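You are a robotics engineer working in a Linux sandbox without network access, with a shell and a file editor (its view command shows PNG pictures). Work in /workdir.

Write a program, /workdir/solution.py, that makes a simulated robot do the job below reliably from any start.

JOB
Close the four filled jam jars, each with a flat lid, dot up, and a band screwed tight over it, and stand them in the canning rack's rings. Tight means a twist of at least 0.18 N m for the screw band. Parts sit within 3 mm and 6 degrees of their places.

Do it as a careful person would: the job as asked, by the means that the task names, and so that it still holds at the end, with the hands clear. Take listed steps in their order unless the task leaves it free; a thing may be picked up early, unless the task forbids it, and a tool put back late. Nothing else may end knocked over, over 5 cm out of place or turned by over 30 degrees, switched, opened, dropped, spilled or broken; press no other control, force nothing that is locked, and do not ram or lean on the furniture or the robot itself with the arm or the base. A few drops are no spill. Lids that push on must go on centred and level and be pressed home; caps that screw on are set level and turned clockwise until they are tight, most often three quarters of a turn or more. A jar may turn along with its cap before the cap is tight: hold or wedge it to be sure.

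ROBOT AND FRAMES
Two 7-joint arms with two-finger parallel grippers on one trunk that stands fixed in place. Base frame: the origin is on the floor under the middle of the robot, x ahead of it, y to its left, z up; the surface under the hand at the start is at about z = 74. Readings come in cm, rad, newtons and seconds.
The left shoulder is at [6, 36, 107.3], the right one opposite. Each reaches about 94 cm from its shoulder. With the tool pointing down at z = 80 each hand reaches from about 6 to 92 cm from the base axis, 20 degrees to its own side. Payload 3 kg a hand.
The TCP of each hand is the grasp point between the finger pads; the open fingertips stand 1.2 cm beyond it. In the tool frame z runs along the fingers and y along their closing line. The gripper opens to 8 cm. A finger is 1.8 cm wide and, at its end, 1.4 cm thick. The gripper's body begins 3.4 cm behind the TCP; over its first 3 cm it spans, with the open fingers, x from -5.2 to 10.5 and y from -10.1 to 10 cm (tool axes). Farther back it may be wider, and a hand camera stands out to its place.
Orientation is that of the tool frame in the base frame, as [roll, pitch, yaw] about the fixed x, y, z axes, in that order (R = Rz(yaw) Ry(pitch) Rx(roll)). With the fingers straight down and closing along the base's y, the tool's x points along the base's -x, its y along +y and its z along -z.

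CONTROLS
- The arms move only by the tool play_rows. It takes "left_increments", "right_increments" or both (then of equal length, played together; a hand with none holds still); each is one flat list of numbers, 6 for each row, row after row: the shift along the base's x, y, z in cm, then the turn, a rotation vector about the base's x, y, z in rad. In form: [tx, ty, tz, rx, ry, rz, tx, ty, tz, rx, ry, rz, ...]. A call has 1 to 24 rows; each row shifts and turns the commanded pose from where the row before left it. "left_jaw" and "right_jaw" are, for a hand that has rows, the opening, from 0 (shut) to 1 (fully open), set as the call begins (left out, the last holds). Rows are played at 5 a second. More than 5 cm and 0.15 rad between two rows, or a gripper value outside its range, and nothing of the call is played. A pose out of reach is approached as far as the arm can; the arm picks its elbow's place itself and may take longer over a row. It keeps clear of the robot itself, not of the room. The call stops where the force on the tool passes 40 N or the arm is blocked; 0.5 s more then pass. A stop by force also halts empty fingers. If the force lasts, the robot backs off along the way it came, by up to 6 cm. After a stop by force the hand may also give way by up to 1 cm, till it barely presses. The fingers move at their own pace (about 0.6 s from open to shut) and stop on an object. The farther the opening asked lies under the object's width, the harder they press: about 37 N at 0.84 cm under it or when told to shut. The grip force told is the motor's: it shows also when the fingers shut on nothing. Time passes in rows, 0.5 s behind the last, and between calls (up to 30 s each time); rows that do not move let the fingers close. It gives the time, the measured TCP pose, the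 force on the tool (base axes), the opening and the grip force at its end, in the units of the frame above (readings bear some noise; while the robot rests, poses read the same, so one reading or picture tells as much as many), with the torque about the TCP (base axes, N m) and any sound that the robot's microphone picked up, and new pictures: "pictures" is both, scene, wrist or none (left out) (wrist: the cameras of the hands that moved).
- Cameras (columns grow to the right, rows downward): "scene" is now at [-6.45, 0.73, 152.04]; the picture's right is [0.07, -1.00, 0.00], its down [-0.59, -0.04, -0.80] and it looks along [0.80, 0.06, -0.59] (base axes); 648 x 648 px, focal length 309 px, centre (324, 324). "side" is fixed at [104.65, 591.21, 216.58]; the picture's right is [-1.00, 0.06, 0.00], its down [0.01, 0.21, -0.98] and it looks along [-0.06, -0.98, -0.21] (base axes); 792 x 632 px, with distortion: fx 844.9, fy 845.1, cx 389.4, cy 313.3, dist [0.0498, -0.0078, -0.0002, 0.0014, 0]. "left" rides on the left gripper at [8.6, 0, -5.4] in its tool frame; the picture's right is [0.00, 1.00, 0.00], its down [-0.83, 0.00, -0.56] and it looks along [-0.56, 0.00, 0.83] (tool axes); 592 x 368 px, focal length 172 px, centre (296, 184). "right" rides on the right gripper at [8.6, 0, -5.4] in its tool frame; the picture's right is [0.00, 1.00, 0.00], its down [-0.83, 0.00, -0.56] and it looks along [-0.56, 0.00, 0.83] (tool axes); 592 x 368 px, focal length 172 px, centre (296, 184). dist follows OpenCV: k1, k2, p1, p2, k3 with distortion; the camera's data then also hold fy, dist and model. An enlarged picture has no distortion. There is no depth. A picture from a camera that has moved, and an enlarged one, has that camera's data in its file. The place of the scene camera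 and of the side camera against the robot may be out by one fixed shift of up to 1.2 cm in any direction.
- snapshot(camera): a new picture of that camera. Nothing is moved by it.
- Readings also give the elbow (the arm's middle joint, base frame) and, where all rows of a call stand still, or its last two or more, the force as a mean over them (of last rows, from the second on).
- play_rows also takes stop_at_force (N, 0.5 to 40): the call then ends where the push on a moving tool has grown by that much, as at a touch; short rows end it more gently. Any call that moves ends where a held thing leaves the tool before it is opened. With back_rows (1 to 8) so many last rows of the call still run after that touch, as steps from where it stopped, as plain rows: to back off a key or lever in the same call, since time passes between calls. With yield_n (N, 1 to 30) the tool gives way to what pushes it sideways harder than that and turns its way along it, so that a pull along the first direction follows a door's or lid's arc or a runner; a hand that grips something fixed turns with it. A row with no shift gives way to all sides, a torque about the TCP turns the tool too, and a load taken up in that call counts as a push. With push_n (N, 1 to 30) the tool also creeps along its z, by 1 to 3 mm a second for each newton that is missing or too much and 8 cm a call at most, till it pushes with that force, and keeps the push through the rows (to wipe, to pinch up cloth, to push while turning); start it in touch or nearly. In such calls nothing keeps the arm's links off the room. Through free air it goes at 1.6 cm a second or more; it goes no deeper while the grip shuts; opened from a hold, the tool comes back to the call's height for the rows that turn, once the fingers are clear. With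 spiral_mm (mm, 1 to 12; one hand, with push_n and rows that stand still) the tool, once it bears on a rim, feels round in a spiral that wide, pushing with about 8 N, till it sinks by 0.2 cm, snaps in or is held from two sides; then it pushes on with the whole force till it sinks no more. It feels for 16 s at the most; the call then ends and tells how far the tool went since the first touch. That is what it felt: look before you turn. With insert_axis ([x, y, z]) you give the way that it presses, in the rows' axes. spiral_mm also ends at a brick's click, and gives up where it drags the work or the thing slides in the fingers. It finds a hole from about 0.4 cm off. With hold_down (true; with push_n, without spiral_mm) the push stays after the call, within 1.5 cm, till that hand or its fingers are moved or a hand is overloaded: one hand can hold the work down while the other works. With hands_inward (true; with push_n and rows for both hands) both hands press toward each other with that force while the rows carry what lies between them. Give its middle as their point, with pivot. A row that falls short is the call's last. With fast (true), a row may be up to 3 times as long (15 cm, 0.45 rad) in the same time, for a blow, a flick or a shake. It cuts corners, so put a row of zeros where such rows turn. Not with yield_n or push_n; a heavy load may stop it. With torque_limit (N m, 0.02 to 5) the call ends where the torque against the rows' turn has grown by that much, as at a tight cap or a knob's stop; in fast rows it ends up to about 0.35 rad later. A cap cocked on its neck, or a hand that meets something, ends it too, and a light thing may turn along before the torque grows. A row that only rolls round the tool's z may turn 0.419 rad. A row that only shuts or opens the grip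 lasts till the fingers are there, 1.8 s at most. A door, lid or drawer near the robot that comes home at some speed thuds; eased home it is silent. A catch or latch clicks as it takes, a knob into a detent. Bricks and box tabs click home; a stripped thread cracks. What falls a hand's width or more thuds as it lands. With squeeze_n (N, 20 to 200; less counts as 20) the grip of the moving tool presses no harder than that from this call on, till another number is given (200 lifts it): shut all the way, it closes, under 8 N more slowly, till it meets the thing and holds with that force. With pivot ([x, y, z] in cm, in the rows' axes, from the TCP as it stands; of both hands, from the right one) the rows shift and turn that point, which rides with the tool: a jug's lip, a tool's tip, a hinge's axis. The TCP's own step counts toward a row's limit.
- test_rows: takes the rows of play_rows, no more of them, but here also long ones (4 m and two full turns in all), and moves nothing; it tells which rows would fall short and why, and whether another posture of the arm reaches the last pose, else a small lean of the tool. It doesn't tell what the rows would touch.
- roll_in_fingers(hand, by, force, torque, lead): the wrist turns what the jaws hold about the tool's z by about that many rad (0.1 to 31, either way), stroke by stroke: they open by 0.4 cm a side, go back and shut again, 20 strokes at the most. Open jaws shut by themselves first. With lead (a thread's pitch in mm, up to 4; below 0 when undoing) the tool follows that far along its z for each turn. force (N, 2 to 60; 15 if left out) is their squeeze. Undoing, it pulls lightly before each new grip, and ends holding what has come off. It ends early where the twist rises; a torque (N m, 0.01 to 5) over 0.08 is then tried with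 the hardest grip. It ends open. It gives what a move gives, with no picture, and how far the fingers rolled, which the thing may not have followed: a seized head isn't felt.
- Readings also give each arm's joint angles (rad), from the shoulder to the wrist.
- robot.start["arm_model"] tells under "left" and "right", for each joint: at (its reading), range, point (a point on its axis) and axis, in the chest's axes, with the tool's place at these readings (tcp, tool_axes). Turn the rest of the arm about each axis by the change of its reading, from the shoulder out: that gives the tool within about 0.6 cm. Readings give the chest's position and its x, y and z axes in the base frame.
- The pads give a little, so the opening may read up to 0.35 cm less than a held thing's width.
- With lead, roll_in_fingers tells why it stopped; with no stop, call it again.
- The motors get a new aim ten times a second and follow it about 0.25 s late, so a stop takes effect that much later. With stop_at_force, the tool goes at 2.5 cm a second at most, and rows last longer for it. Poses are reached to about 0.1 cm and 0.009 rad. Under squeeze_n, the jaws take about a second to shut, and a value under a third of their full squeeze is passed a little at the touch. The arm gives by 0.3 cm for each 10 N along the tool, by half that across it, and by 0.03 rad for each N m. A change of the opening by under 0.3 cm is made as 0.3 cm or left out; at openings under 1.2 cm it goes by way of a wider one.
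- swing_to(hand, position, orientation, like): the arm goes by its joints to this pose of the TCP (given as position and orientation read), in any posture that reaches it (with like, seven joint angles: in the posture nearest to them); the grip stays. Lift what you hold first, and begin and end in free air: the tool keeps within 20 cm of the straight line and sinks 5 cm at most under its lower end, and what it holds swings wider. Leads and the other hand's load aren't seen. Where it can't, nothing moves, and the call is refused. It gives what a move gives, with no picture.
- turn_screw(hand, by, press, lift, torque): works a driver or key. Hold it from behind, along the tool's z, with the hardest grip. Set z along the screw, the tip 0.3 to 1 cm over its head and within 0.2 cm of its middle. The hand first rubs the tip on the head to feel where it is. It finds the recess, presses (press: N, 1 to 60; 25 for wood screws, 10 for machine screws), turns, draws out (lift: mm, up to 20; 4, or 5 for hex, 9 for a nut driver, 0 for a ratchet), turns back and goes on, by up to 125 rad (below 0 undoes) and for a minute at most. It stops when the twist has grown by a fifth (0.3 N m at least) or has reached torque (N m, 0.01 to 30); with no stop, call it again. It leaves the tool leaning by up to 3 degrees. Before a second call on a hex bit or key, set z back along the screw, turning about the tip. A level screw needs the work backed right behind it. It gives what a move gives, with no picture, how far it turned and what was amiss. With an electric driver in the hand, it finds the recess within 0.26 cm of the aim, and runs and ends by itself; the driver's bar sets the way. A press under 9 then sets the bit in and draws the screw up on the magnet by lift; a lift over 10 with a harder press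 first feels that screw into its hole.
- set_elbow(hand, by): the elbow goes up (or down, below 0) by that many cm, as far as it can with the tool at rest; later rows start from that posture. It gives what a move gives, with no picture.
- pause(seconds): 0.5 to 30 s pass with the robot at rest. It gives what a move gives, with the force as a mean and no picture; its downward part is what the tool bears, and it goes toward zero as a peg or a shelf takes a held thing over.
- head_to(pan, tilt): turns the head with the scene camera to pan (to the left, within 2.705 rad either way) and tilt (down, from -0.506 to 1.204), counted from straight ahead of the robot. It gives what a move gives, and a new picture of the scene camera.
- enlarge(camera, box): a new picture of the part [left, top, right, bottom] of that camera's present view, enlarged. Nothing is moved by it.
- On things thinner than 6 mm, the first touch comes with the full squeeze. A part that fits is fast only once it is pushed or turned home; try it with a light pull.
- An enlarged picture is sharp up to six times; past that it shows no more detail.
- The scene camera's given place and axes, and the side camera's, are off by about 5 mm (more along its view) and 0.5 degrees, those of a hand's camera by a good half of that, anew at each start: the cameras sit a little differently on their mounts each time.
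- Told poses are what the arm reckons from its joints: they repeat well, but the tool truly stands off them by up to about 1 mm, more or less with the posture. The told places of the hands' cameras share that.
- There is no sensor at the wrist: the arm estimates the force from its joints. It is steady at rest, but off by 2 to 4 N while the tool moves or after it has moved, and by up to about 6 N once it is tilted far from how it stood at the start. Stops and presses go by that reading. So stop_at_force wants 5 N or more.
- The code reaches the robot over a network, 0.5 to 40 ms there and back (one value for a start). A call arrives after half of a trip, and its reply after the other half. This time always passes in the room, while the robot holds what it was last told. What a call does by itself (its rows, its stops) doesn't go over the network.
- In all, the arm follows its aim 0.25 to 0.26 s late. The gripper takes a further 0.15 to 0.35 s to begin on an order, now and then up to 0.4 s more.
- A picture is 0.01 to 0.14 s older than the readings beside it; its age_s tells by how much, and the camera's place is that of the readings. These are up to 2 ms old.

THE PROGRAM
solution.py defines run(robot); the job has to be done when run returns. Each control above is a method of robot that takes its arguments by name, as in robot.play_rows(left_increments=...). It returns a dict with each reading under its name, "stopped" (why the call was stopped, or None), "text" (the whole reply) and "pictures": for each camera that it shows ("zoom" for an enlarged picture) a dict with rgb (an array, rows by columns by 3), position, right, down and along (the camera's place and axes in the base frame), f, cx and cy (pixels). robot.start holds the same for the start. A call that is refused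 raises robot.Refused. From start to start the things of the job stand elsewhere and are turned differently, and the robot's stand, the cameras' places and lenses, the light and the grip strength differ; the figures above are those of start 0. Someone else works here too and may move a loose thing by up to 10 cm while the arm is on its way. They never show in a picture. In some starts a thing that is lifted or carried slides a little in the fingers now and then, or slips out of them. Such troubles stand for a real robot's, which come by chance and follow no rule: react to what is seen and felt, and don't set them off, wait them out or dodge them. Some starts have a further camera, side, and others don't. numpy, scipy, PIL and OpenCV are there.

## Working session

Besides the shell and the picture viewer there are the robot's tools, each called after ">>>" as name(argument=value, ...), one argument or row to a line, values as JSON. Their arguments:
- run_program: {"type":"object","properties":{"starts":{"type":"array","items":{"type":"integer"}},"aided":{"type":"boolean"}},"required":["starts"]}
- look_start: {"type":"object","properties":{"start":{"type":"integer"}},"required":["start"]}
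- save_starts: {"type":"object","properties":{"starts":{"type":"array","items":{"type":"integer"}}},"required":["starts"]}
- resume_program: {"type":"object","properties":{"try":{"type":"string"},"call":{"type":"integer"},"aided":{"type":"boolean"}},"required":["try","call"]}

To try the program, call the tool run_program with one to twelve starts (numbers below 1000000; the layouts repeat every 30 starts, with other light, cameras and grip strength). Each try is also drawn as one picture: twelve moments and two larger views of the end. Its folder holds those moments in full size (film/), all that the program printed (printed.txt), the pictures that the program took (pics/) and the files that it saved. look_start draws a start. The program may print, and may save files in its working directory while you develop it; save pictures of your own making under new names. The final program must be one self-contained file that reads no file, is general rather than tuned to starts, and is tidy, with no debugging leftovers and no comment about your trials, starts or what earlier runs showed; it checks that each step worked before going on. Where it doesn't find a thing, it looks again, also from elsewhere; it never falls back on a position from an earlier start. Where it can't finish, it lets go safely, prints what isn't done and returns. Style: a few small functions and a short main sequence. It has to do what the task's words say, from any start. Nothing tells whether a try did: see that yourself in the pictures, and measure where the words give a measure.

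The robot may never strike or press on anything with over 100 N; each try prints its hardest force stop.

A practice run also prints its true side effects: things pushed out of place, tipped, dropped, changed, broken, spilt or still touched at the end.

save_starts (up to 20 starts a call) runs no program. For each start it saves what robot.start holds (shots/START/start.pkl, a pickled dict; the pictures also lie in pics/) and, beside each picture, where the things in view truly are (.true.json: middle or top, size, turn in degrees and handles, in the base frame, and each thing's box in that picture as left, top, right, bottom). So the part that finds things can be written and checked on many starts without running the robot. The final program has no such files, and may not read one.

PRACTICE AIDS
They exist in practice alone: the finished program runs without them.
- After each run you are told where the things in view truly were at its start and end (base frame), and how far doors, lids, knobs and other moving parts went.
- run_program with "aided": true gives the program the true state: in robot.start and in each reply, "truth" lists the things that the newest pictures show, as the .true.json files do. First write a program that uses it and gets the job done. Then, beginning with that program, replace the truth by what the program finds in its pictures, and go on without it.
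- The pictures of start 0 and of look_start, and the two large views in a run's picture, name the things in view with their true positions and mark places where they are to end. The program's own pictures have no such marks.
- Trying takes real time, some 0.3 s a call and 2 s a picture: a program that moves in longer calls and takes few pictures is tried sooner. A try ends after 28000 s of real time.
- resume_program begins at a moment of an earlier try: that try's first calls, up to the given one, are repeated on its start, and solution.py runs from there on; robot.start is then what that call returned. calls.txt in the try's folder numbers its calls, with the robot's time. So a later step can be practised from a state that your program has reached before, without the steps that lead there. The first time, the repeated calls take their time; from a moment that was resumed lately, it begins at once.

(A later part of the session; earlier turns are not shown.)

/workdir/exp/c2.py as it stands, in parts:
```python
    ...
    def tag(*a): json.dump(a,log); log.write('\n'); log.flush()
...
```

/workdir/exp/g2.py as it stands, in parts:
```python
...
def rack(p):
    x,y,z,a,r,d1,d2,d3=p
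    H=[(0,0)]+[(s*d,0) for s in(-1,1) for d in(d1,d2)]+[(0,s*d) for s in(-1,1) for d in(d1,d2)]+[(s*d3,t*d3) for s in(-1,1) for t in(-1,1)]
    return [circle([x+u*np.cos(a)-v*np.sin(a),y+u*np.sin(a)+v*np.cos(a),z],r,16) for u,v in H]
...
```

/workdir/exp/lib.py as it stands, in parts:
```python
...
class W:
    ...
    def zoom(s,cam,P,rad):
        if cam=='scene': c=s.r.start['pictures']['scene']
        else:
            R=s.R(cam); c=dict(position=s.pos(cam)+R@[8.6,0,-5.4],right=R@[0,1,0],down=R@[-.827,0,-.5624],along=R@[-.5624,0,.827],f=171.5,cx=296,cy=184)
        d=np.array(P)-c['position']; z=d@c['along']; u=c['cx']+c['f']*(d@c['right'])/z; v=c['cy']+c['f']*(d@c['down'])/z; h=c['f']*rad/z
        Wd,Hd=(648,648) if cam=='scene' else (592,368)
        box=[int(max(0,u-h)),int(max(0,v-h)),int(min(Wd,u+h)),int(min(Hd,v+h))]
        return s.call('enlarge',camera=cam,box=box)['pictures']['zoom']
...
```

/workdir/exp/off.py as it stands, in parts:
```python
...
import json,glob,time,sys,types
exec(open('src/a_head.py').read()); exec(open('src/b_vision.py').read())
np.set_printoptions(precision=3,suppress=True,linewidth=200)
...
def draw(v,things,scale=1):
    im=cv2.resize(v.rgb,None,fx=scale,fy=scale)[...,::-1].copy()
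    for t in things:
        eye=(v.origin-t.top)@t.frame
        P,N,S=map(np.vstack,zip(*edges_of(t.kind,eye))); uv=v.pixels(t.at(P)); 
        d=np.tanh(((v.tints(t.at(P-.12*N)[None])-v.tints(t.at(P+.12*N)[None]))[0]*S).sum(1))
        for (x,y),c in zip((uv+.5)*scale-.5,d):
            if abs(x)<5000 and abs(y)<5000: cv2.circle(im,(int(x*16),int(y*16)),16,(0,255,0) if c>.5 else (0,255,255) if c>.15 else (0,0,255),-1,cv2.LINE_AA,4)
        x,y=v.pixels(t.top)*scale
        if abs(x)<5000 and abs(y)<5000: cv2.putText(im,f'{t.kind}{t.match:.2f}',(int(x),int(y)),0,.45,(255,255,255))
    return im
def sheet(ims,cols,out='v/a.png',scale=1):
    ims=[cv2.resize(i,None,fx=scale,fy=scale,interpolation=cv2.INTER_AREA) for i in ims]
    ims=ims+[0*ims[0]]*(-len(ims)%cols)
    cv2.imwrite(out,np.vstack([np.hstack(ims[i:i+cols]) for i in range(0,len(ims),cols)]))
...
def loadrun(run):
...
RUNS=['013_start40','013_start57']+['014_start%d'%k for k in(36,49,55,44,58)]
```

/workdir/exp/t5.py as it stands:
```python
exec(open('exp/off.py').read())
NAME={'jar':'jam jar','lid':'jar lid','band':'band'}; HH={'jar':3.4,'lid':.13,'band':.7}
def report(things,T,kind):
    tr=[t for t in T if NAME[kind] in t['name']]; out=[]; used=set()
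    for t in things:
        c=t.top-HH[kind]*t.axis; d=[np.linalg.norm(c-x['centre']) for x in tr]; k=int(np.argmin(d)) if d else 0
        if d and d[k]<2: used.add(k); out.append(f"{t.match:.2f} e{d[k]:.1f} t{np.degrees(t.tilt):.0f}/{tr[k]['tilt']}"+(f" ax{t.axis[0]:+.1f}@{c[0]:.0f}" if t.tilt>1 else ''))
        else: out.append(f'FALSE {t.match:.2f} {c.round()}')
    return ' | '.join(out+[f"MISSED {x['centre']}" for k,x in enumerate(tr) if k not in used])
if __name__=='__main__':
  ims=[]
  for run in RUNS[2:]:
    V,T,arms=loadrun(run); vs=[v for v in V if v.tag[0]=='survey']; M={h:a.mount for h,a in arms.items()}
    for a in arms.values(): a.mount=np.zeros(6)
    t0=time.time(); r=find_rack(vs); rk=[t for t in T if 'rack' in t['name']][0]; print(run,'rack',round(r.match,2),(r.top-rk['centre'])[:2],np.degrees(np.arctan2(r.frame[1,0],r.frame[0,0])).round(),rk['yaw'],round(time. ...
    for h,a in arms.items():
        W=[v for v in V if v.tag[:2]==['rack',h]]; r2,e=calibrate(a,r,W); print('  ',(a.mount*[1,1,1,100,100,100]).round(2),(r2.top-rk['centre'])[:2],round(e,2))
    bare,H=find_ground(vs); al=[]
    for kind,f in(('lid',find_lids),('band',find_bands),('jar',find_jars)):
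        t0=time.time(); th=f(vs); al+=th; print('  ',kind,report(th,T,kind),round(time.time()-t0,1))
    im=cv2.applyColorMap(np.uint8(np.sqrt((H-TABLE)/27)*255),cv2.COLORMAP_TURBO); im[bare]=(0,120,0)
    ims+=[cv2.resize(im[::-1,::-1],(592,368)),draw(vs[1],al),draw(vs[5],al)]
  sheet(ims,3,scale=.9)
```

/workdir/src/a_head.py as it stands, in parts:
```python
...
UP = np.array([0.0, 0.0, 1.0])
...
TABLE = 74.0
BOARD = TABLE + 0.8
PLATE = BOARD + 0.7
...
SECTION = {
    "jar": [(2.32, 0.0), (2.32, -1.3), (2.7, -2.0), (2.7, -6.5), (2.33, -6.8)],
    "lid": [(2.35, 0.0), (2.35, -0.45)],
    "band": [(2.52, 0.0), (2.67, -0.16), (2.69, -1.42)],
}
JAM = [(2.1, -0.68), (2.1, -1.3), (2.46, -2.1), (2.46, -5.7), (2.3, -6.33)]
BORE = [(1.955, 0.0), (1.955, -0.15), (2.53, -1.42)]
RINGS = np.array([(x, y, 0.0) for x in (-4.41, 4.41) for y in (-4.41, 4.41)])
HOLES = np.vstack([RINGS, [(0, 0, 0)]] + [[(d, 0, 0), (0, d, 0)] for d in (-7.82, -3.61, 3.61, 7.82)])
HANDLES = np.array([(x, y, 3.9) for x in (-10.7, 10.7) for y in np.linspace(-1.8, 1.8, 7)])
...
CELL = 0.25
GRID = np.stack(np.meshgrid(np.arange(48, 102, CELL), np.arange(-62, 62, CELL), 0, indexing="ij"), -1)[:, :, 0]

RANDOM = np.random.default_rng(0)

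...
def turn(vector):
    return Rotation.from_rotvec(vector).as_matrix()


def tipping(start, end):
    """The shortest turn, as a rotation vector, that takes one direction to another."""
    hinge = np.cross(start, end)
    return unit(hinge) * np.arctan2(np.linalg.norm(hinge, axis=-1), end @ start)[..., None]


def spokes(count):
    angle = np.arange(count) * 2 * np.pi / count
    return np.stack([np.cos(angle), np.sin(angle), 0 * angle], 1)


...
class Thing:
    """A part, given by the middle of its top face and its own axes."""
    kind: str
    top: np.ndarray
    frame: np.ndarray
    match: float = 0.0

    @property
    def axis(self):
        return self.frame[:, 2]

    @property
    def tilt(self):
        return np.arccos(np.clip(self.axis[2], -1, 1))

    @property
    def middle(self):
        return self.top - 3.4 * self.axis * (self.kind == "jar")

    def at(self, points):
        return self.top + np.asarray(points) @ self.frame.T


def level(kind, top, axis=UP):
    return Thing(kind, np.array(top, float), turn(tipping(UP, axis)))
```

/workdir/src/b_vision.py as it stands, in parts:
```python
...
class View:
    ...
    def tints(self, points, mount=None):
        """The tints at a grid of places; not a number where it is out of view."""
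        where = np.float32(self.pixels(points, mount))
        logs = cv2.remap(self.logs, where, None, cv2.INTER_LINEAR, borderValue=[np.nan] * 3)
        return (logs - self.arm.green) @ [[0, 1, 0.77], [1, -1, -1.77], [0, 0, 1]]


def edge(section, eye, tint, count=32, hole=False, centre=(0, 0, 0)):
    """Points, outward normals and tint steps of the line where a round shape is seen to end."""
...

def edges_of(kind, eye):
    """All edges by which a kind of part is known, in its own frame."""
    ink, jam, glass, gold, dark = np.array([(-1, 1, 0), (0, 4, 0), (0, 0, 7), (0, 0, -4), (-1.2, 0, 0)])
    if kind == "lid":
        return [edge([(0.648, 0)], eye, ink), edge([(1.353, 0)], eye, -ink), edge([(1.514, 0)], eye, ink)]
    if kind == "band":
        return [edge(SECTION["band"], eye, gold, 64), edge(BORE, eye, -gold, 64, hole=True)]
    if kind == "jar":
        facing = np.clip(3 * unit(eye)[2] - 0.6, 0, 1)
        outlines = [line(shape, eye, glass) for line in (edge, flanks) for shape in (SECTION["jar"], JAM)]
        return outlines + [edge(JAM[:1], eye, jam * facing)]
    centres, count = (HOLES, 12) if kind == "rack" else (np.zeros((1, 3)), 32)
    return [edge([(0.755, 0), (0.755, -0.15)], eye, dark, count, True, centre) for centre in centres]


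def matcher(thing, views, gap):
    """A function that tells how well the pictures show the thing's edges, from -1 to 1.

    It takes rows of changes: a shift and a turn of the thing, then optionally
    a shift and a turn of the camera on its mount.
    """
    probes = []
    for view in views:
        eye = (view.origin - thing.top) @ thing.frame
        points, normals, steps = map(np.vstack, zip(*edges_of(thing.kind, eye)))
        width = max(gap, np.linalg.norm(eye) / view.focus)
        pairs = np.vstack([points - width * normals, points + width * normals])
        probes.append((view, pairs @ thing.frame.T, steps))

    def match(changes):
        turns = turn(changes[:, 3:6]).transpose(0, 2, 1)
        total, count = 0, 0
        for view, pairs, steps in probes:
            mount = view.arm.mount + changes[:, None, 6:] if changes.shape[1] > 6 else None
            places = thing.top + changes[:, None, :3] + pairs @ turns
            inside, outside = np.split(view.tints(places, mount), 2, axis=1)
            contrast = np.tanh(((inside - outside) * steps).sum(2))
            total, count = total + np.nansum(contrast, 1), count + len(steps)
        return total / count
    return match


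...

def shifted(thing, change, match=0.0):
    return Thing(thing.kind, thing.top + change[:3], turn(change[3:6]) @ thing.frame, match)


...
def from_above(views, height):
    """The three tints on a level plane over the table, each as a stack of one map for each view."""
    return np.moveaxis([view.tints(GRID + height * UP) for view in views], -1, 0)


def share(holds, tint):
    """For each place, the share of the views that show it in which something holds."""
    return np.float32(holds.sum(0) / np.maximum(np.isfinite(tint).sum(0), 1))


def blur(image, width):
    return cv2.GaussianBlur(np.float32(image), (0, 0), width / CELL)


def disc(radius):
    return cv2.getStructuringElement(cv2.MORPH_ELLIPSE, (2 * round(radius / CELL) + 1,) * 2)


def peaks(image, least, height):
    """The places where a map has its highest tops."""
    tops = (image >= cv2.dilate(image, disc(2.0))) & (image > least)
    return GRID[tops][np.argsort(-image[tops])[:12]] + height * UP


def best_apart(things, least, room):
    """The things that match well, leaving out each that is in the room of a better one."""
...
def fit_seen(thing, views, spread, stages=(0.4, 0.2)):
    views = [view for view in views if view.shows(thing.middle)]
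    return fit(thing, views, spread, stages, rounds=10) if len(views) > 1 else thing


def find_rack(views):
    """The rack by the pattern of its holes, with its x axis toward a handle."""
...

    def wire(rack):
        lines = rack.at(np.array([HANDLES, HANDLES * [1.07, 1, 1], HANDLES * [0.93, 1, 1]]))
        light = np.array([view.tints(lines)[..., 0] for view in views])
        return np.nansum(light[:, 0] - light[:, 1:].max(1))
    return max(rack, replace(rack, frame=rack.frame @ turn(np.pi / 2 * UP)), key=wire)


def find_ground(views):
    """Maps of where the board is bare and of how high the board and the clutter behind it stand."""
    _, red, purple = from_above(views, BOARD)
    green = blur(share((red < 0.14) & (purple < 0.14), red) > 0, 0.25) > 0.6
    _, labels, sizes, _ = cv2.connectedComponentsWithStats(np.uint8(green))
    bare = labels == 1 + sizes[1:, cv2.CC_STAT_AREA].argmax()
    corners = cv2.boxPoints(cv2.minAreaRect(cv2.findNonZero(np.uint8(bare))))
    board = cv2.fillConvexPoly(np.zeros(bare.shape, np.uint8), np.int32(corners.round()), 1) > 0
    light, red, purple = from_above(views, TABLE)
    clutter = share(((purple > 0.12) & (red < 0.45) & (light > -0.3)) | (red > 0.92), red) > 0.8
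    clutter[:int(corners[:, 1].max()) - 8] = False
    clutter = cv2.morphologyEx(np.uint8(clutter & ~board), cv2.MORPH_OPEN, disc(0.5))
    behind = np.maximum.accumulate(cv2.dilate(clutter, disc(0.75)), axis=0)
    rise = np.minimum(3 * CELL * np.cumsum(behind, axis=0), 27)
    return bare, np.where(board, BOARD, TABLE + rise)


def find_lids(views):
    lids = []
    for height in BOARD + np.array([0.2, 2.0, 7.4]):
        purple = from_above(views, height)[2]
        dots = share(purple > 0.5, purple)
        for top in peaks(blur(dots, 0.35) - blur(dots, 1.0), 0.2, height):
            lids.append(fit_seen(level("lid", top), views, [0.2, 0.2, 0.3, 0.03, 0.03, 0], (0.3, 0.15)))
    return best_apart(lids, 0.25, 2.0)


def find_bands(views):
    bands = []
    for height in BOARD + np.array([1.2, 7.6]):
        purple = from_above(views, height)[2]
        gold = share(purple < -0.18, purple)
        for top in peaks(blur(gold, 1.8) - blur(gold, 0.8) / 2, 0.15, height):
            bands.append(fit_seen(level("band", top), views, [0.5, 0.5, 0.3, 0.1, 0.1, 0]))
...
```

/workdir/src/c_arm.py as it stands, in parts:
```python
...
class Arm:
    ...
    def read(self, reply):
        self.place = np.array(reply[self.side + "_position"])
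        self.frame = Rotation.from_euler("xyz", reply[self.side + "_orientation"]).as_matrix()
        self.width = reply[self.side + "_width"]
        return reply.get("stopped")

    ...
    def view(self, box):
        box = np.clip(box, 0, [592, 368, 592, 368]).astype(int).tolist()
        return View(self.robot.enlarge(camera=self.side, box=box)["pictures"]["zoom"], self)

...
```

```bash
cd /workdir && for r in 009 010 011; do echo "=== $r"; sed -n '/^def run/,$p' runs/${r}_start26/solution.py | cut -c1-200; cut -c1-260 runs/${r}_start26/printed.txt | tail -32; done
```

```text
=== 009
def run(robot):
    w=W(robot); L,Rr='left','right'; S=np.array([64,14.])
    def rel(tag=''):
        w.call('snapshot',camera='left')
        j=[t for t in w.things('jam jar') if abs(t['centre'][0]-64)<4 and abs(t['centre'][1]-14)<4][0]; b=[t for t in w.things('band') if t['centre'][2]>80][0]
        if tag: print('   ',tag,'jar',j['centre'],j['yaw'],j['tilt'],'band z',b['foot_top_z'],'rel',(b['yaw']-j['yaw'])%360)
        return np.array(b['centre'])
    def regrip(yaw):
        w.by(Rr,[0,0,0],jaw=7/8,n=2); w.by(Rr,[0,0,2.0]); c=rel()
        for k in range(2):
            cur=np.arctan2(w.R(Rr)[1,0],w.R(Rr)[0,0])
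            q=w.st['right_joint angles'][6]
            w.by(Rr,[0,0,0],[0,0,-(yaw-q)],turn=0.41)
        Rd=rz(np.arctan2(w.R(Rr)[1,0],w.R(Rr)[0,0])+np.pi)@DOWN
        w.go(Rr,c+[0,0,0.4],Rd); w.go(Rr,c+[0,0,0.4],Rd); w.by(Rr,[0,0,0],jaw=0,n=2,squeeze_n=200); w.show(Rr,'regrip'); print(w.st['right_joint angles'])
    import builtins
    def turn(a,push,lim,n=3):
        y0=w.st['right_orientation'][2]
        k=dict(torque_limit=lim) if lim else {}
        r=w.r.play_rows(right_increments=[0,0,0,0,0,0]*3+[0,0,0,0,0,a/n]*n,push_n=push,**k); w.st.update(r)
        dy=(w.st['right_orientation'][2]-y0+np.pi)%(2*np.pi)-np.pi
        print(f"push {push} lim {lim} turned {dy:.3f} z {w.st['right_position'][2]} F {w.st['right_contact_force']} Tz {w.st['right_ft_torque'][2]}", 'STOP '+r['stopped'][:50] if r['stopped'] else '',
    regrip(0)
    for push in (5,10,15,20,25,30):
        turn(0.2,push,None); rel('back')
    regrip(-2)
    for i in range(5):
        turn(-0.3,30,0.3); rel('fwd')
    for push in (10,20,30):
        regrip(-2)
        for lim in (0.15,0.2,0.25,0.3,0.35,0.4,0.5,0.6,0.7):
            turn(-0.2,push,lim)
        rel('after')
    regrip(0)
    for push in (5,10,15,20,25,30):
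        turn(0.2,push,None); rel('back')
    w.by(Rr,[0,0,0],jaw=7/8,n=2); w.by(Rr,[0,0,4.0])
    for lim in (0.05,0.1,0.15,0.2,0.25):
        for a in (-.8,.8):
            r=w.by(Rr,[0,0,0],[0,0,a],n=8,torque_limit=lim); print('air',lim,a,bool(r['stopped']))
push 20 lim 0.2 turned -0.106 z 81.42 F [-1.0, -1.2, 2.4] Tz 0.02 STOP stopped in row 6 (right hand): the torque grew by  
push 20 lim 0.25 turned -0.193 z 81.4 F [-2.1, -2.9, 17.2] Tz 0.1  
push 20 lim 0.3 turned -0.201 z 81.4 F [-0.4, -3.5, 20.6] Tz 0.09  
push 20 lim 0.35 turned -0.194 z 81.39 F [-1.6, -4.3, 19.4] Tz 0.05  
push 20 lim 0.4 turned -0.204 z 81.38 F [-4.8, -9.5, 21.1] Tz 0.18  
push 20 lim 0.5 turned -0.197 z 81.38 F [-2.7, -7.0, 21.7] Tz 0.1  
push 20 lim 0.6 turned -0.204 z 81.38 F [-7.1, -6.0, 20.3] Tz 0.04  
push 20 lim 0.7 turned -0.200 z 81.38 F [-2.3, -1.7, 19.6] Tz 0.24  
    after jar [67.1, 15.9, 78.2] -50.0 0 band z [80.6, 82.0] rel 310.0
regrip right t 230.5 p [67.08, 15.95, 81.65] o [-3.14, 0.002, -0.318] F [-0.1, 0.0, 0.0] T [0.15, -0.1, 0.03] w 5.24 g 40.0
[0.557, 1.306, 0.391, 0.66, -0.4, 1.223, -2.018]
push 30 lim 0.15 turned -0.040 z 81.4 F [-0.5, -1.5, 1.8] Tz 0.05 STOP stopped in row 5 (right hand): the torque grew by  
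push 30 lim 0.2 turned -0.192 z 81.36 F [-3.2, 3.2, 26.2] Tz 0.1  
push 30 lim 0.25 turned -0.134 z 81.33 F [1.4, -0.1, 2.7] Tz -0.12 STOP stopped in row 6 (right hand): the torque grew by  
push 30 lim 0.3 turned -0.002 z 81.33 F [0.8, -1.2, 17.9] Tz -0.13  
push 30 lim 0.35 turned -0.071 z 81.31 F [-1.0, -1.5, 3.5] Tz 0.01 STOP stopped in row 6 (right hand): the torque grew by  
push 30 lim 0.4 turned -0.002 z 81.3 F [-3.8, -3.5, 20.8] Tz 0.01  
push 30 lim 0.5 turned -0.189 z 81.29 F [-3.6, 0.1, 28.5] Tz 0.05  
push 30 lim 0.6 turned -0.197 z 81.23 F [-2.2, -2.7, 30.0] Tz 0.22  
push 30 lim 0.7 turned -0.200 z 81.25 F [1.4, 2.5, 29.0] Tz 0.36  
Traceback (most recent call last):
  File "solution.py", line 83, in run
    rel('after')
    ~~~^^^^^^^^^
  File "solution.py", line 55, in rel
    j=[t for t in w.things('jam jar') if abs(t['centre'][0]-64)<4 and abs(t['centre'][1]-14)<4][0]; b=[t for t in w.things('band') if t['centre'][2]>80][0]
      ~~~~~~~~~~~~~~~~~~~~~~~~~~~~~~~~~~~~~~~~~~~~~~~~~~~~~~~~~~~~~~~~~~~~~~~~~~~~~~~~~~~~~~~~~^^^
IndexError: list index out of range
=== 010
def run(robot):
    w=W(robot); L,Rr='left','right'
    def rel(tag=''):
        w.call('snapshot',camera='left')
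        b=[t for t in w.things('band') if t['centre'][2]>80][0]
        j=min(w.things('jam jar'),key=lambda t:np.linalg.norm(np.array(t['centre'])-b['centre']))
        if tag: print('   ',tag,'jar',j['centre'],j['yaw'],j['tilt'],'band',b['centre'],b['yaw'],'rel',(b['yaw']-j['yaw'])%360)
        return np.array(b['centre']),(b['yaw']-j['yaw'])%360
    w.by(Rr,[0,0,0],jaw=7/8,n=2); w.by(Rr,[0,0,2.0]); c,_=rel('start')
    w.go(L,[60,32,100],ori(-45,0))
    yaw=-50
    Rd=ori(yaw+180)
    print(w.st['right_joint angles'], w.st['right_orientation'])
    w.go(Rr,c+[0,0,2.4],Rd); w.go(Rr,c+[0,0,0.2],Rd); w.go(Rr,c+[0,0,0.2],Rd); w.by(Rr,[0,0,0],jaw=0,n=2,squeeze_n=200); w.show(Rr,'regrip'); print(w.st['right_joint angles'])
    w.by(Rr,[0,0,12],step=2); H=np.array([60,5,93.5]); w.go(Rr,H,step=2); w.go(Rr,H,Rd); w.show(Rr,'up')
    RL=ori(yaw,-75); G=H+[0,0,-4.3]
    w.go(L,G-RL[:,2]*10,RL,jaw=1); w.show(L,'pre'); w.extra(); print(w.st['left_joint angles'], w.st['left_elbow'])
    w.go(L,G-RL[:,2]*10,RL,pictures='both')
    w.go(L,G,RL,step=2,stop_at_force=10); w.show(L,'at'); w.extra(); print(w.st['left_joint angles'])
    w.by(L,[0,0,0],jaw=0,n=3,squeeze_n=200,pictures='both'); w.show(L,'held'); w.show(Rr,'held')
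    w.zoom('scene',H,14)
    _,r0=rel('held')
    def turn(a,lim,n=4):
        y0=w.st['right_orientation'][2]
        r=w.r.play_rows(right_increments=[0,0,0,0,0,a/n]*n,torque_limit=lim); w.st.update(r)
        dy=(w.st['right_orientation'][2]-y0+np.pi)%(2*np.pi)-np.pi
        print(f"lim {lim} turned {dy:.3f} F {w.st['right_contact_force']} Tz {w.st['right_ft_torque'][2]} TzL {w.st['left_ft_torque'][2]}", 'STOP '+r['stopped'][28:60] if r['stopped'] else '', [l for 
        return r['stopped']
    def relax():
        w.by(L,[0,0,0],jaw=6/8,n=2); w.go(Rr,H,Rd); w.by(L,[0,0,0],jaw=0,n=3)
    for lim in (0.1,0.15,0.2,0.25,0.3,0.35,0.4):
        s=turn(0.1,lim,n=10); _,r=rel('back'); relax()
        if not s: break
    for lim in (0.3,0.3,0.45,0.6,0.9,1.3,2.0):
        s=turn(-0.24,lim,n=12); rel('fwd'); relax()
    start jar [65.2, 14.3, 78.2] 125.0 0 band [65.2, 14.3, 81.3] 76.0 rel 311.0
[0.606, 1.03, 0.159, 1.096, -0.161, 1.012, -0.002] [3.141, 0.016, -2.369]
regrip right t 149.7 p [65.2, 14.34, 81.49] o [-3.137, -0.002, -0.873] F [-0.8, -0.5, 0.3] T [0.25, -0.08, -0.06] w 5.24 g 40.0
[0.485, 1.115, 0.38, 1.033, -0.394, 1.052, -1.408]
up right t 153.9 p [60.08, 5.02, 93.45] o [3.134, -0.004, -0.873] F [-0.1, 0.3, -1.6] T [-0.06, -0.1, 0.01] w 5.24 g 39.7
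pre left t 156.4 p [53.74, 12.27, 91.85] o [3.136, 1.304, 2.262] F [-0.4, -2.2, -1.2] T [-0.06, -0.05, 0.1] w 7.99 g 0.0
   | left joints allow a turn about the tool's z of: [0.698, -6.283]
[-0.093, 0.178, 0.408, 2.55, 2.466, 0.913, -2.93] [19.29, 33.89, 137.11]
at left t 161.7 p [59.96, 5.02, 89.2] o [-3.121, 1.311, 2.288] F [-0.5, -2.2, -1.3] T [-0.17, -0.01, 0.18] w 7.99 g 0.0
   | left joints allow a turn about the tool's z of: [0.698, -6.283]
[-0.009, 0.449, 0.435, 2.241, 2.552, 0.799, -3.026]
held left t 163.7 p [59.93, 5.0, 89.22] o [3.138, 1.311, 2.266] F [0.5, -0.8, -1.6] T [-0.29, -0.08, 0.0] w 5.33 g 40.4
held right t 163.7 p [60.09, 4.98, 93.45] o [3.138, -0.002, -0.871] F [0.7, -0.6, -1.2] T [0.15, 0.05, -0.04] w 5.24 g 40.1
Traceback (most recent call last):
  File "solution.py", line 71, in run
    w.zoom('scene',H,14)
    ~~~~~~^^^^^^^^^^^^^^
  File "solution.py", line 44, in zoom
    if cam=='scene': c=s.r.start['pictures']['scene']
                       ~~~~~~~~~~~~~~~~~~~~~^^^^^^^^^
KeyError: 'scene'
=== 011
def run(robot):
    w=W(robot); L,Rr='left','right'
    def rel(tag=''):
        w.call('snapshot',camera='left')
        b=[t for t in w.things('band') if t['centre'][2]>80][0]
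        j=min(w.things('jam jar'),key=lambda t:np.linalg.norm(np.array(t['centre'])-b['centre']))
        if tag: print('   ',tag,'jar',j['centre'],j['yaw'],j['tilt'],'band',b['centre'],b['yaw'],'rel',(b['yaw']-j['yaw'])%360)
        return np.array(b['centre']),(b['yaw']-j['yaw'])%360
    H=w.pos(Rr); Rd=w.R(Rr); w.call('enlarge',camera='scene',box=[250,230,420,400])
    _,r0=rel('held')
    def turn(a,lim,n=4):
        y0=w.st['right_orientation'][2]
        r=w.r.play_rows(right_increments=[0,0,0,0,0,a/n]*n,torque_limit=lim); w.st.update(r)
        dy=(w.st['right_orientation'][2]-y0+np.pi)%(2*np.pi)-np.pi
        print(f"lim {lim} turned {dy:.3f} F {w.st['right_contact_force']} Tz {w.st['right_ft_torque'][2]} TzL {w.st['left_ft_torque'][2]}", 'STOP '+r['stopped'][28:60] if r['stopped'] else '', [l for 
        return r['stopped']
    def relax():
        w.by(L,[0,0,0],jaw=6/8,n=2); w.go(Rr,H,Rd); w.by(L,[0,0,0],jaw=0,n=3)
    for lim in (0.1,0.15,0.2,0.25,0.3,0.35,0.4):
        s=turn(0.1,lim,n=10); _,r=rel('back'); relax()
        if not s: break
    for lim in (0.3,0.3,0.45,0.6,0.9,1.3,2.0):
        s=turn(-0.24,lim,n=12); rel('fwd'); relax()
    held jar [60.1, 4.9, 90.2] 125.0 1 band [60.1, 5.0, 93.3] 76.0 rel 311.0
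lim 0.1 turned 0.015 F [-0.1, -0.5, -2.8] Tz -0.08 TzL 0.02 STOP ): the torque grew by the amount []
    back jar [60.1, 4.9, 90.2] 126.0 1 band [60.2, 5.0, 93.3] 76.0 rel 310.0
lim 0.15 turned 0.009 F [0.4, 0.3, -1.9] Tz 0.16 TzL 0.01 STOP ): the torque grew by the amount []
    back jar [60.1, 4.9, 90.2] 125.0 1 band [60.2, 5.0, 93.3] 76.0 rel 311.0
lim 0.2 turned 0.011 F [0.3, -0.5, -2.6] Tz 0.09 TzL -0.01 STOP ): the torque grew by the amount []
    back jar [60.1, 5.0, 90.2] 125.0 1 band [60.2, 5.0, 93.3] 76.0 rel 311.0
lim 0.25 turned 0.012 F [1.3, -1.3, -2.9] Tz 0.12 TzL -0.04 STOP ): the torque grew by the amount []
    back jar [60.1, 4.9, 90.1] 125.0 1 band [60.1, 5.0, 93.2] 76.0 rel 311.0
lim 0.3 turned 0.016 F [-0.7, -0.4, -2.4] Tz -0.03 TzL -0.02 STOP ): the torque grew by the amount []
    back jar [60.1, 4.9, 90.1] 125.0 1 band [60.2, 5.0, 93.2] 76.0 rel 311.0
lim 0.35 turned 0.094 F [-0.1, 0.6, -2.3] Tz -0.08 TzL -0.06  []
    back jar [60.1, 4.9, 90.1] 124.0 1 band [60.2, 4.9, 93.2] 81.0 rel 317.0
lim 0.3 turned -0.095 F [0.5, -1.8, -2.7] Tz 0.03 TzL -0.03 STOP ): the torque grew by the amount []
    fwd jar [60.1, 4.9, 90.2] 118.0 1 band [60.1, 4.9, 93.3] 70.0 rel 312.0
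lim 0.3 turned -0.019 F [-0.6, -0.1, -4.3] Tz -0.25 TzL 0.14 STOP ): the torque grew by the amount []
    fwd jar [60.1, 4.9, 90.2] 123.0 1 band [60.1, 5.0, 93.2] 74.0 rel 311.0
lim 0.45 turned -0.042 F [-0.4, -0.3, -0.6] Tz -0.3 TzL 0.18 STOP ): the torque grew by the amount []
    fwd jar [60.1, 4.9, 90.1] 123.0 1 band [60.1, 4.9, 93.2] 73.0 rel 310.0
lim 0.6 turned -0.035 F [-1.0, 0.0, -3.4] Tz -0.12 TzL -0.09 STOP ): the torque grew by the amount []
    fwd jar [60.1, 4.9, 90.2] 124.0 1 band [60.1, 4.9, 93.2] 73.0 rel 309.0
lim 0.9 turned -0.070 F [0.0, -0.8, -3.0] Tz 0.12 TzL -0.18 STOP ): the torque grew by the amount []
    fwd jar [60.1, 4.9, 90.2] 124.0 1 band [60.1, 4.9, 93.3] 71.0 rel 307.0
lim 1.3 turned -0.234 F [-1.3, -0.4, -1.6] Tz 0.76 TzL -0.76  []
    fwd jar [60.0, 5.1, 90.2] 121.0 0 band [60.0, 5.1, 93.3] 66.0 rel 305.0
lim 2.0 turned -0.234 F [-1.2, -1.7, -2.0] Tz 0.17 TzL -0.18  []
    fwd jar [60.0, 5.1, 90.2] 135.0 1 band [60.0, 5.1, 93.3] 79.0 rel 304.0
```

```bash
cd /workdir && ls runs/012_start26/pics/*zoom.png | sed -n '20,23p' && python3 - <<'E'
import cv2,glob,numpy as np
fs=sorted(glob.glob('runs/005_start26/pics/*zoom.png')); print(len(fs))
fs2=sorted(glob.glob('runs/012_start26/pics/*zoom.png'))
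ims=[cv2.resize(cv2.imread(f),(400,250)) for f in fs[:13]+fs2[19:22]]
ims+= [0*ims[0]]*(-len(ims)%4)
cv2.imwrite('v/a.png',np.vstack([np.hstack(ims[i:i+4]) for i in range(0,len(ims),4)]))
E
```

```text
runs/012_start26/pics/063_zoom.png
runs/012_start26/pics/066_zoom.png
runs/012_start26/pics/068_zoom.png
runs/012_start26/pics/070_zoom.png
9
```

View /workdir/v/a.png

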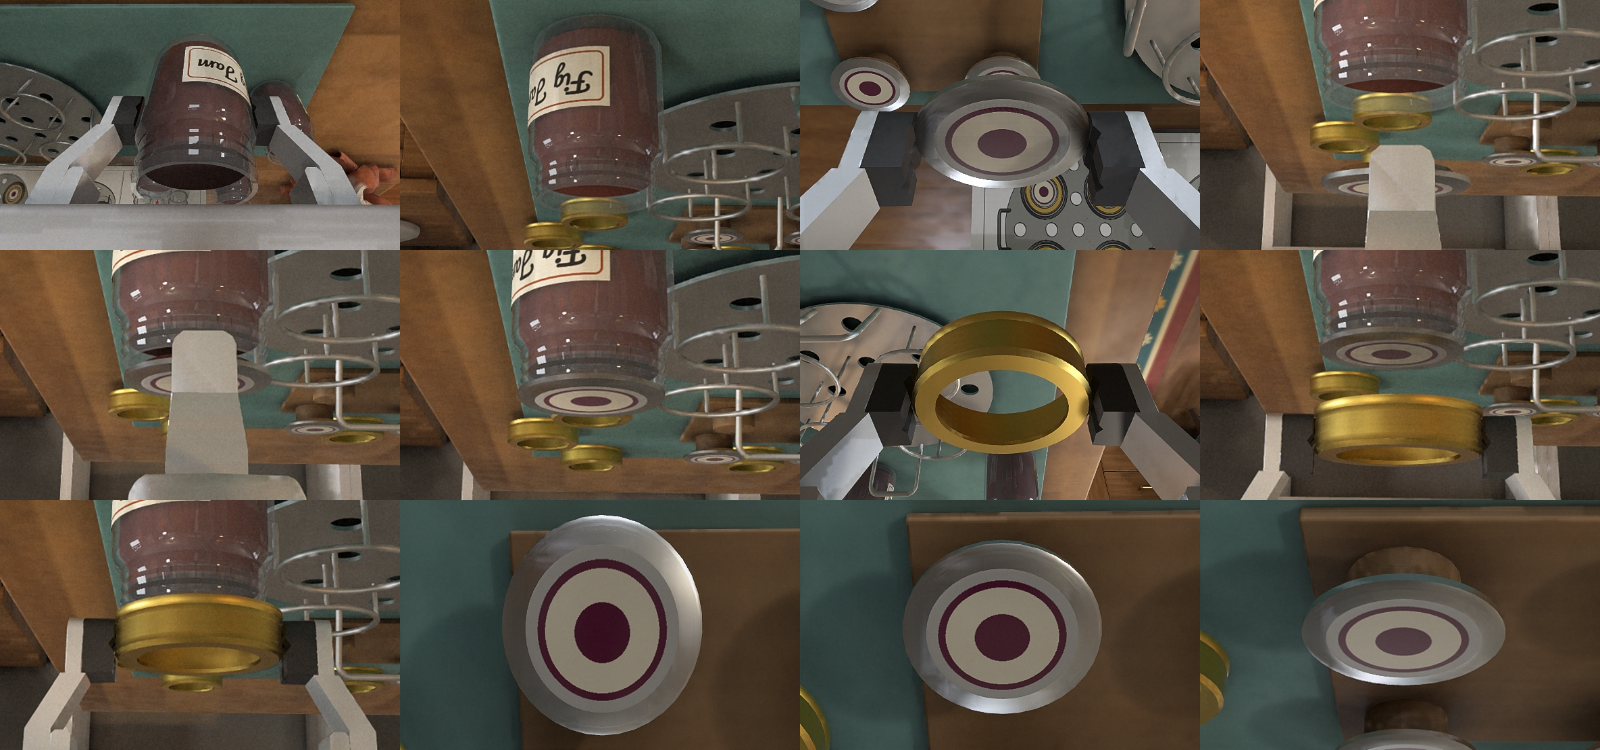

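```bash
cd /workdir && python3 - <<'E'
import re
s=open('src/a_head.py').read()
s=s.replace('''RANDOM = np.random''','''HOVER = 7.5 * UP
RANDOM = np.random''')
s=s.replace('''    frame: np.ndarray
    match: float = 0.0
''','''    frame: np.ndarray
    match: float = 0.0
    lidded: bool = False
''')
s=s.replace('''def level(kind, top, axis=UP):
    return Thing(kind, np.array(top, float), turn(tipping(UP, axis)))
''','''    def surface(self, count=80):
        """Points all over the thing; of the rack, those of its wires."""
        if self.kind == "rack":
            rings = RINGS[:, None] + 3.12 * spokes(count) + 2.25 * UP
            return self.at(np.vstack([*rings, HANDLES, HANDLES * [0.94, 1.2, 1]]))
        section = np.array([(0, 0)] + SECTION[self.kind])
        line = np.linspace(section[:-1], section[1:], count // 4).reshape(-1, 1, 2)
        return self.at((line[..., :1] * spokes(count) + line[..., 1:] * UP).reshape(-1, 3))


def level(kind, top, axis=UP, **more):
    return Thing(kind, np.array(top, float), turn(tipping(UP, axis)), **more)


def cells(points):
    """The rows and columns of the map under some places."""
    index = np.round((points[..., :2] - GRID[0, 0, :2]) / CELL).astype(int)
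    return tuple(np.moveaxis(np.clip(index, 0, np.subtract(GRID.shape[:2], 1)), -1, 0))
''')
s=s.replace('''BORE = [''','''LID_RISE = 0.23
BORE = [''')
open('src/a_head.py','w').write(s)

s=open('src/b_vision.py').read()
s=s.replace('''def edges_of(kind, eye):
    """All edges by which a kind of part is known, in its own frame."""''','''def edges_of(thing, eye):
    """All edges by which a part is known, in its own frame."""''')
s=s.replace('''    if kind == "lid":
        return [edge([(0.648, 0)], eye, ink), edge([(1.353, 0)], eye, -ink), edge([(1.514, 0)], eye, ink)]
    if kind == "band":''','''    marks = [edge([(radius, LID_RISE * thing.lidded)], eye, step)
             for radius, step in ((0.648, ink), (1.353, -ink), (1.514, ink))]
    if thing.kind == "lid":
        return marks
    if thing.kind == "band":''')
s=s.replace('''    if kind == "jar":''','''    if thing.kind == "jar":''')
s=s.replace('''        return outlines + [edge(JAM[:1], eye, jam * facing)]
    centres, count = (HOLES, 12) if kind == "rack"''','''        return outlines + (marks if thing.lidded else [edge(JAM[:1], eye, jam * facing)])
    centres, count = (HOLES, 12) if thing.kind == "rack"''')
s=s.replace('edges_of(thing.kind, eye)','edges_of(thing, eye)')
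s=s.replace('''def shifted(thing, change, match=0.0):
    return Thing(thing.kind, thing.top + change[:3], turn(change[3:6]) @ thing.frame, match)''','''def shifted(thing, change):
    return replace(thing, top=thing.top + change[:3], frame=turn(change[3:6]) @ thing.frame)''')
i=s.index('    def wire(rack):')
s=s[:i]+'''    def wire(rack):
        lines = rack.at(np.array([HANDLES, HANDLES * [1.07, 1, 1]]))
        purple = np.array([view.tints(lines)[..., 2] for view in views])
        return np.nansum(purple[:, 0] - purple[:, 1])
    return max(rack, replace(rack, frame=rack.frame @ turn(np.pi / 2 * UP)), key=wire)


def find_ground(views):
    """A map of how high the board, the plates on it and the clutter behind it stand."""
    _, red, purple = from_above(views, BOARD)
    green = blur(share((red < 0.14) & (purple < 0.14), red) > 0, 0.25) > 0.6
    _, labels, sizes, _ = cv2.connectedComponentsWithStats(np.uint8(green))
    bare = labels == 1 + sizes[1:, cv2.CC_STAT_AREA].argmax()
    corners = cv2.boxPoints(cv2.minAreaRect(cv2.findNonZero(np.uint8(bare))))
    board = cv2.fillConvexPoly(np.zeros(bare.shape, np.uint8), np.int32(corners.round()), 1) > 0
    plates = cv2.morphologyEx(np.uint8(board & ~bare), cv2.MORPH_OPEN, np.ones((25, 25), np.uint8))
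    light, red, purple = from_above(views, TABLE)
    paper, plush = (red < 0.45) & (light > -0.3), (red > 0.75) & (light + red > 0.2)
    clutter = share((purple > 0.12) & (paper | plush), red) > 0.7
    clutter[:int(corners[:, 1].max()) - 24] = False
    clutter = cv2.morphologyEx(np.uint8(clutter & ~board), cv2.MORPH_OPEN, disc(1.0))
    behind = np.maximum.accumulate(cv2.dilate(clutter, disc(0.5)), axis=0)
    rise = np.minimum(3 * CELL * np.cumsum(behind, axis=0), 27)
    return np.float32(np.where(board, BOARD + 0.6 * plates, TABLE + rise))


def find_lids(views, region):
    lids = []
    for height in BOARD + np.array([0.2, 2.0, 7.4]):
        purple = from_above(views, height)[2]
        dots = share(purple > 0.45, purple)
        for top in peaks((blur(dots, 0.35) - blur(dots, 1.0)) * region, 0.15, height):
            lids.append(fit_seen(level("lid", top), views, [0.2, 0.2, 0.3, 0.03, 0.03, 0], (0.3, 0.15)))
    return best_apart(lids, 0.2, 2.0)


def find_bands(views, region):
    bands = []
    for height in BOARD + np.array([1.2, 7.6]):
        purple = from_above(views, height)[2]
        gold = share(purple < -0.18, purple)
        for top in peaks((blur(gold, 1.8) - blur(gold, 0.8) / 2) * region, 0.15, height):
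            bands.append(fit_seen(level("band", top), views, [0.5, 0.5, 0.3, 0.1, 0.1, 0]))
    return best_apart(bands, 0.27, 2.0)


def find_jars(views, region):
    """Jars that stand, lean or lie."""
    height = BOARD + 2.8
    light, red, purple = from_above(views, height)
    jam = share((purple > 0.3) & (light + red < 0.35), red)
    jars = []
    for middle in peaks(blur(jam * region, 1.5), 0.25, height):
        guesses = [level("jar", middle + 4 * UP)]
        guesses += [level("jar", middle + 3.4 * axis - 0.5 * UP, axis) for axis in spokes(8)]
        spread = [0.8, 0.8, 0.3, 0.2, 0.2, 0.2]
        guesses = [fit_seen(guess, views, spread, (0.5,)) for guess in guesses]
        for guess in sorted(guesses, key=lambda guess: -guess.match)[:3]:
            jars.append(fit_seen(guess, views, np.multiply(spread, 0.5), (0.3, 0.15)))
    resting = [jar for jar in jars if TABLE - 0.8 < jar.surface(16)[:, 2].min() < PLATE + 2.5]
    return best_apart(resting, 0.18, 4.5)


def find_parts(views, ground):
    """The jars, with or without a lid, the loose lids and the bands."""
    board = np.uint8(ground == np.float32(BOARD))
    region = (cv2.dilate(board, disc(13.0)) > 0) & (ground < PLATE) & (GRID[..., 0] > 51)
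    lids = find_lids(views, region)
    jars = [level("jar", lid.top - LID_RISE * UP, match=1.0, lidded=True) for lid in lids if lid.top[2] > BOARD + 6]
    jars = best_apart(jars + find_jars(views, region), 0, 4.5)[:4]
    return jars + [lid for lid in lids if lid.top[2] < BOARD + 6] + find_bands(views, region)
'''
open('src/b_vision.py','w').write(s)
s=open('exp/off.py').read().replace('edges_of(t.kind,eye)','edges_of(t,eye)'); open('exp/off.py','w').write(s)
s=open('exp/t5.py').read()
s=s[:s.index("if __name__")]+'''if __name__=='__main__':
  ims=[]
  for run in RUNS[2:]:
    V,T,arms=loadrun(run); vs=[v for v in V if v.tag[0]=='survey']
    t0=time.time(); r=find_rack(vs); rk=[t for t in T if 'rack' in t['name']][0]; print(run,'rack',round(r.match,2),(r.top-rk['centre'])[:2],np.degrees(np.arctan2(r.frame[1,0],r.frame[0,0])).round(),rk['yaw'],round(time.time()-t0,1))
    H=find_ground(vs); al=find_parts(vs,H)
    for kind in('lid','band','jar'): print('  ',kind,report([t for t in al if t.kind==kind],T,kind))
    print(time.time()-t0); pickle.dump((H,[(t.kind,t.top,t.frame) for t in al+[r]]),open(f'runs/{run}/survey.pkl','wb'))
    H=H.copy()
    for t in al+[r]: P=t.surface(); np.maximum.at(H,cells(P),P[:,2])
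    im=cv2.applyColorMap(np.uint8(np.sqrt((H-TABLE)/27)*255),cv2.COLORMAP_TURBO)
    ims+=[cv2.resize(im[::-1,::-1],(845,368))]
  sheet(ims,2,scale=.9)
'''
open('exp/t5.py','w').write(s)
E
python3 exp/t5.py
```

```text
014_start36 rack 0.66 [-0.067  0.172] 90.0 -90.0 0.7
   lid 0.34 e0.2 t1/0 | 0.34 e0.2 t0/0 | 0.33 e0.2 t2/0 | 0.33 e0.2 t1/0
   band 0.45 e0.2 t12/0 | 0.43 e0.4 t13/0 | 0.40 e0.5 t20/17 | 0.38 e0.3 t17/0
   jar 0.63 e0.2 t4/0 | 0.62 e0.3 t5/0 | 0.58 e0.2 t2/0 | 0.30 e0.3 t90/90 ax-1.0@59
20.36056113243103
014_start49 rack 0.74 [ 0.045 -0.011] 1.0 1.0 0.6
   lid 0.36 e0.1 t3/0 | 0.35 e0.1 t2/0 | 0.35 e0.1 t2/0 | 0.34 e0.1 t1/0
   band 0.48 e0.5 t6/0 | 0.44 e0.4 t12/0 | 0.42 e0.5 t18/16 | 0.39 e0.4 t18/0
   jar 0.65 e0.2 t4/0 | 0.63 e0.3 t3/0 | 0.61 e0.2 t1/0 | 0.45 e0.3 t91/90 ax+1.0@91
11.638588190078735
014_start55 rack 0.61 [-0.028 -0.082] 92.0 -88.0 0.6
   lid 0.33 e0.3 t2/0 | 0.32 e0.3 t3/0 | 0.32 e0.3 t2/0 | 0.32 e0.3 t1/0
   band 0.50 e0.3 t14/12 | 0.44 e0.4 t17/14 | 0.43 e0.3 t15/0 | 0.43 e0.3 t13/0
   jar 0.61 e0.2 t3/0 | 0.54 e0.2 t2/0 | 0.53 e0.1 t6/0 | 0.38 e0.2 t90/90 ax-1.0@54
14.130336046218872
014_start44 rack 0.71 [-0.011 -0.044] 90.0 -90.0 0.6
   lid 0.39 e0.2 t1/0 | 0.39 e0.2 t3/0 | 0.38 e0.2 t1/0 | 0.38 e0.2 t2/0
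   band 0.52 e0.4 t18/13 | 0.51 e0.3 t9/0 | 0.45 e0.2 t9/0 | 0.43 e0.1 t12/0
   jar 0.61 e0.1 t2/0 | 0.58 e0.1 t1/0 | 0.51 e0.3 t16/15 | 0.49 e0.2 t19/16
16.058867692947388
014_start58 rack 0.59 [-0.038 -0.015] 90.0 -90.0 0.7
   lid 0.25 e0.4 t3/0 | 0.25 e0.5 t4/0 | 0.25 e0.5 t3/0 | 0.24 e0.1 t14/0
   band 0.45 e0.1 t14/0 | 0.39 e0.3 t18/0 | 0.37 e0.5 t5/11 | 0.35 e0.4 t18/0
   jar 0.56 e0.1 t6/0 | 0.53 e0.2 t1/0 | 0.42 e0.3 t89/90 ax+1.0@91 | 0.29 e0.2 t87/90 ax-1.0@55
17.12140130996704
```

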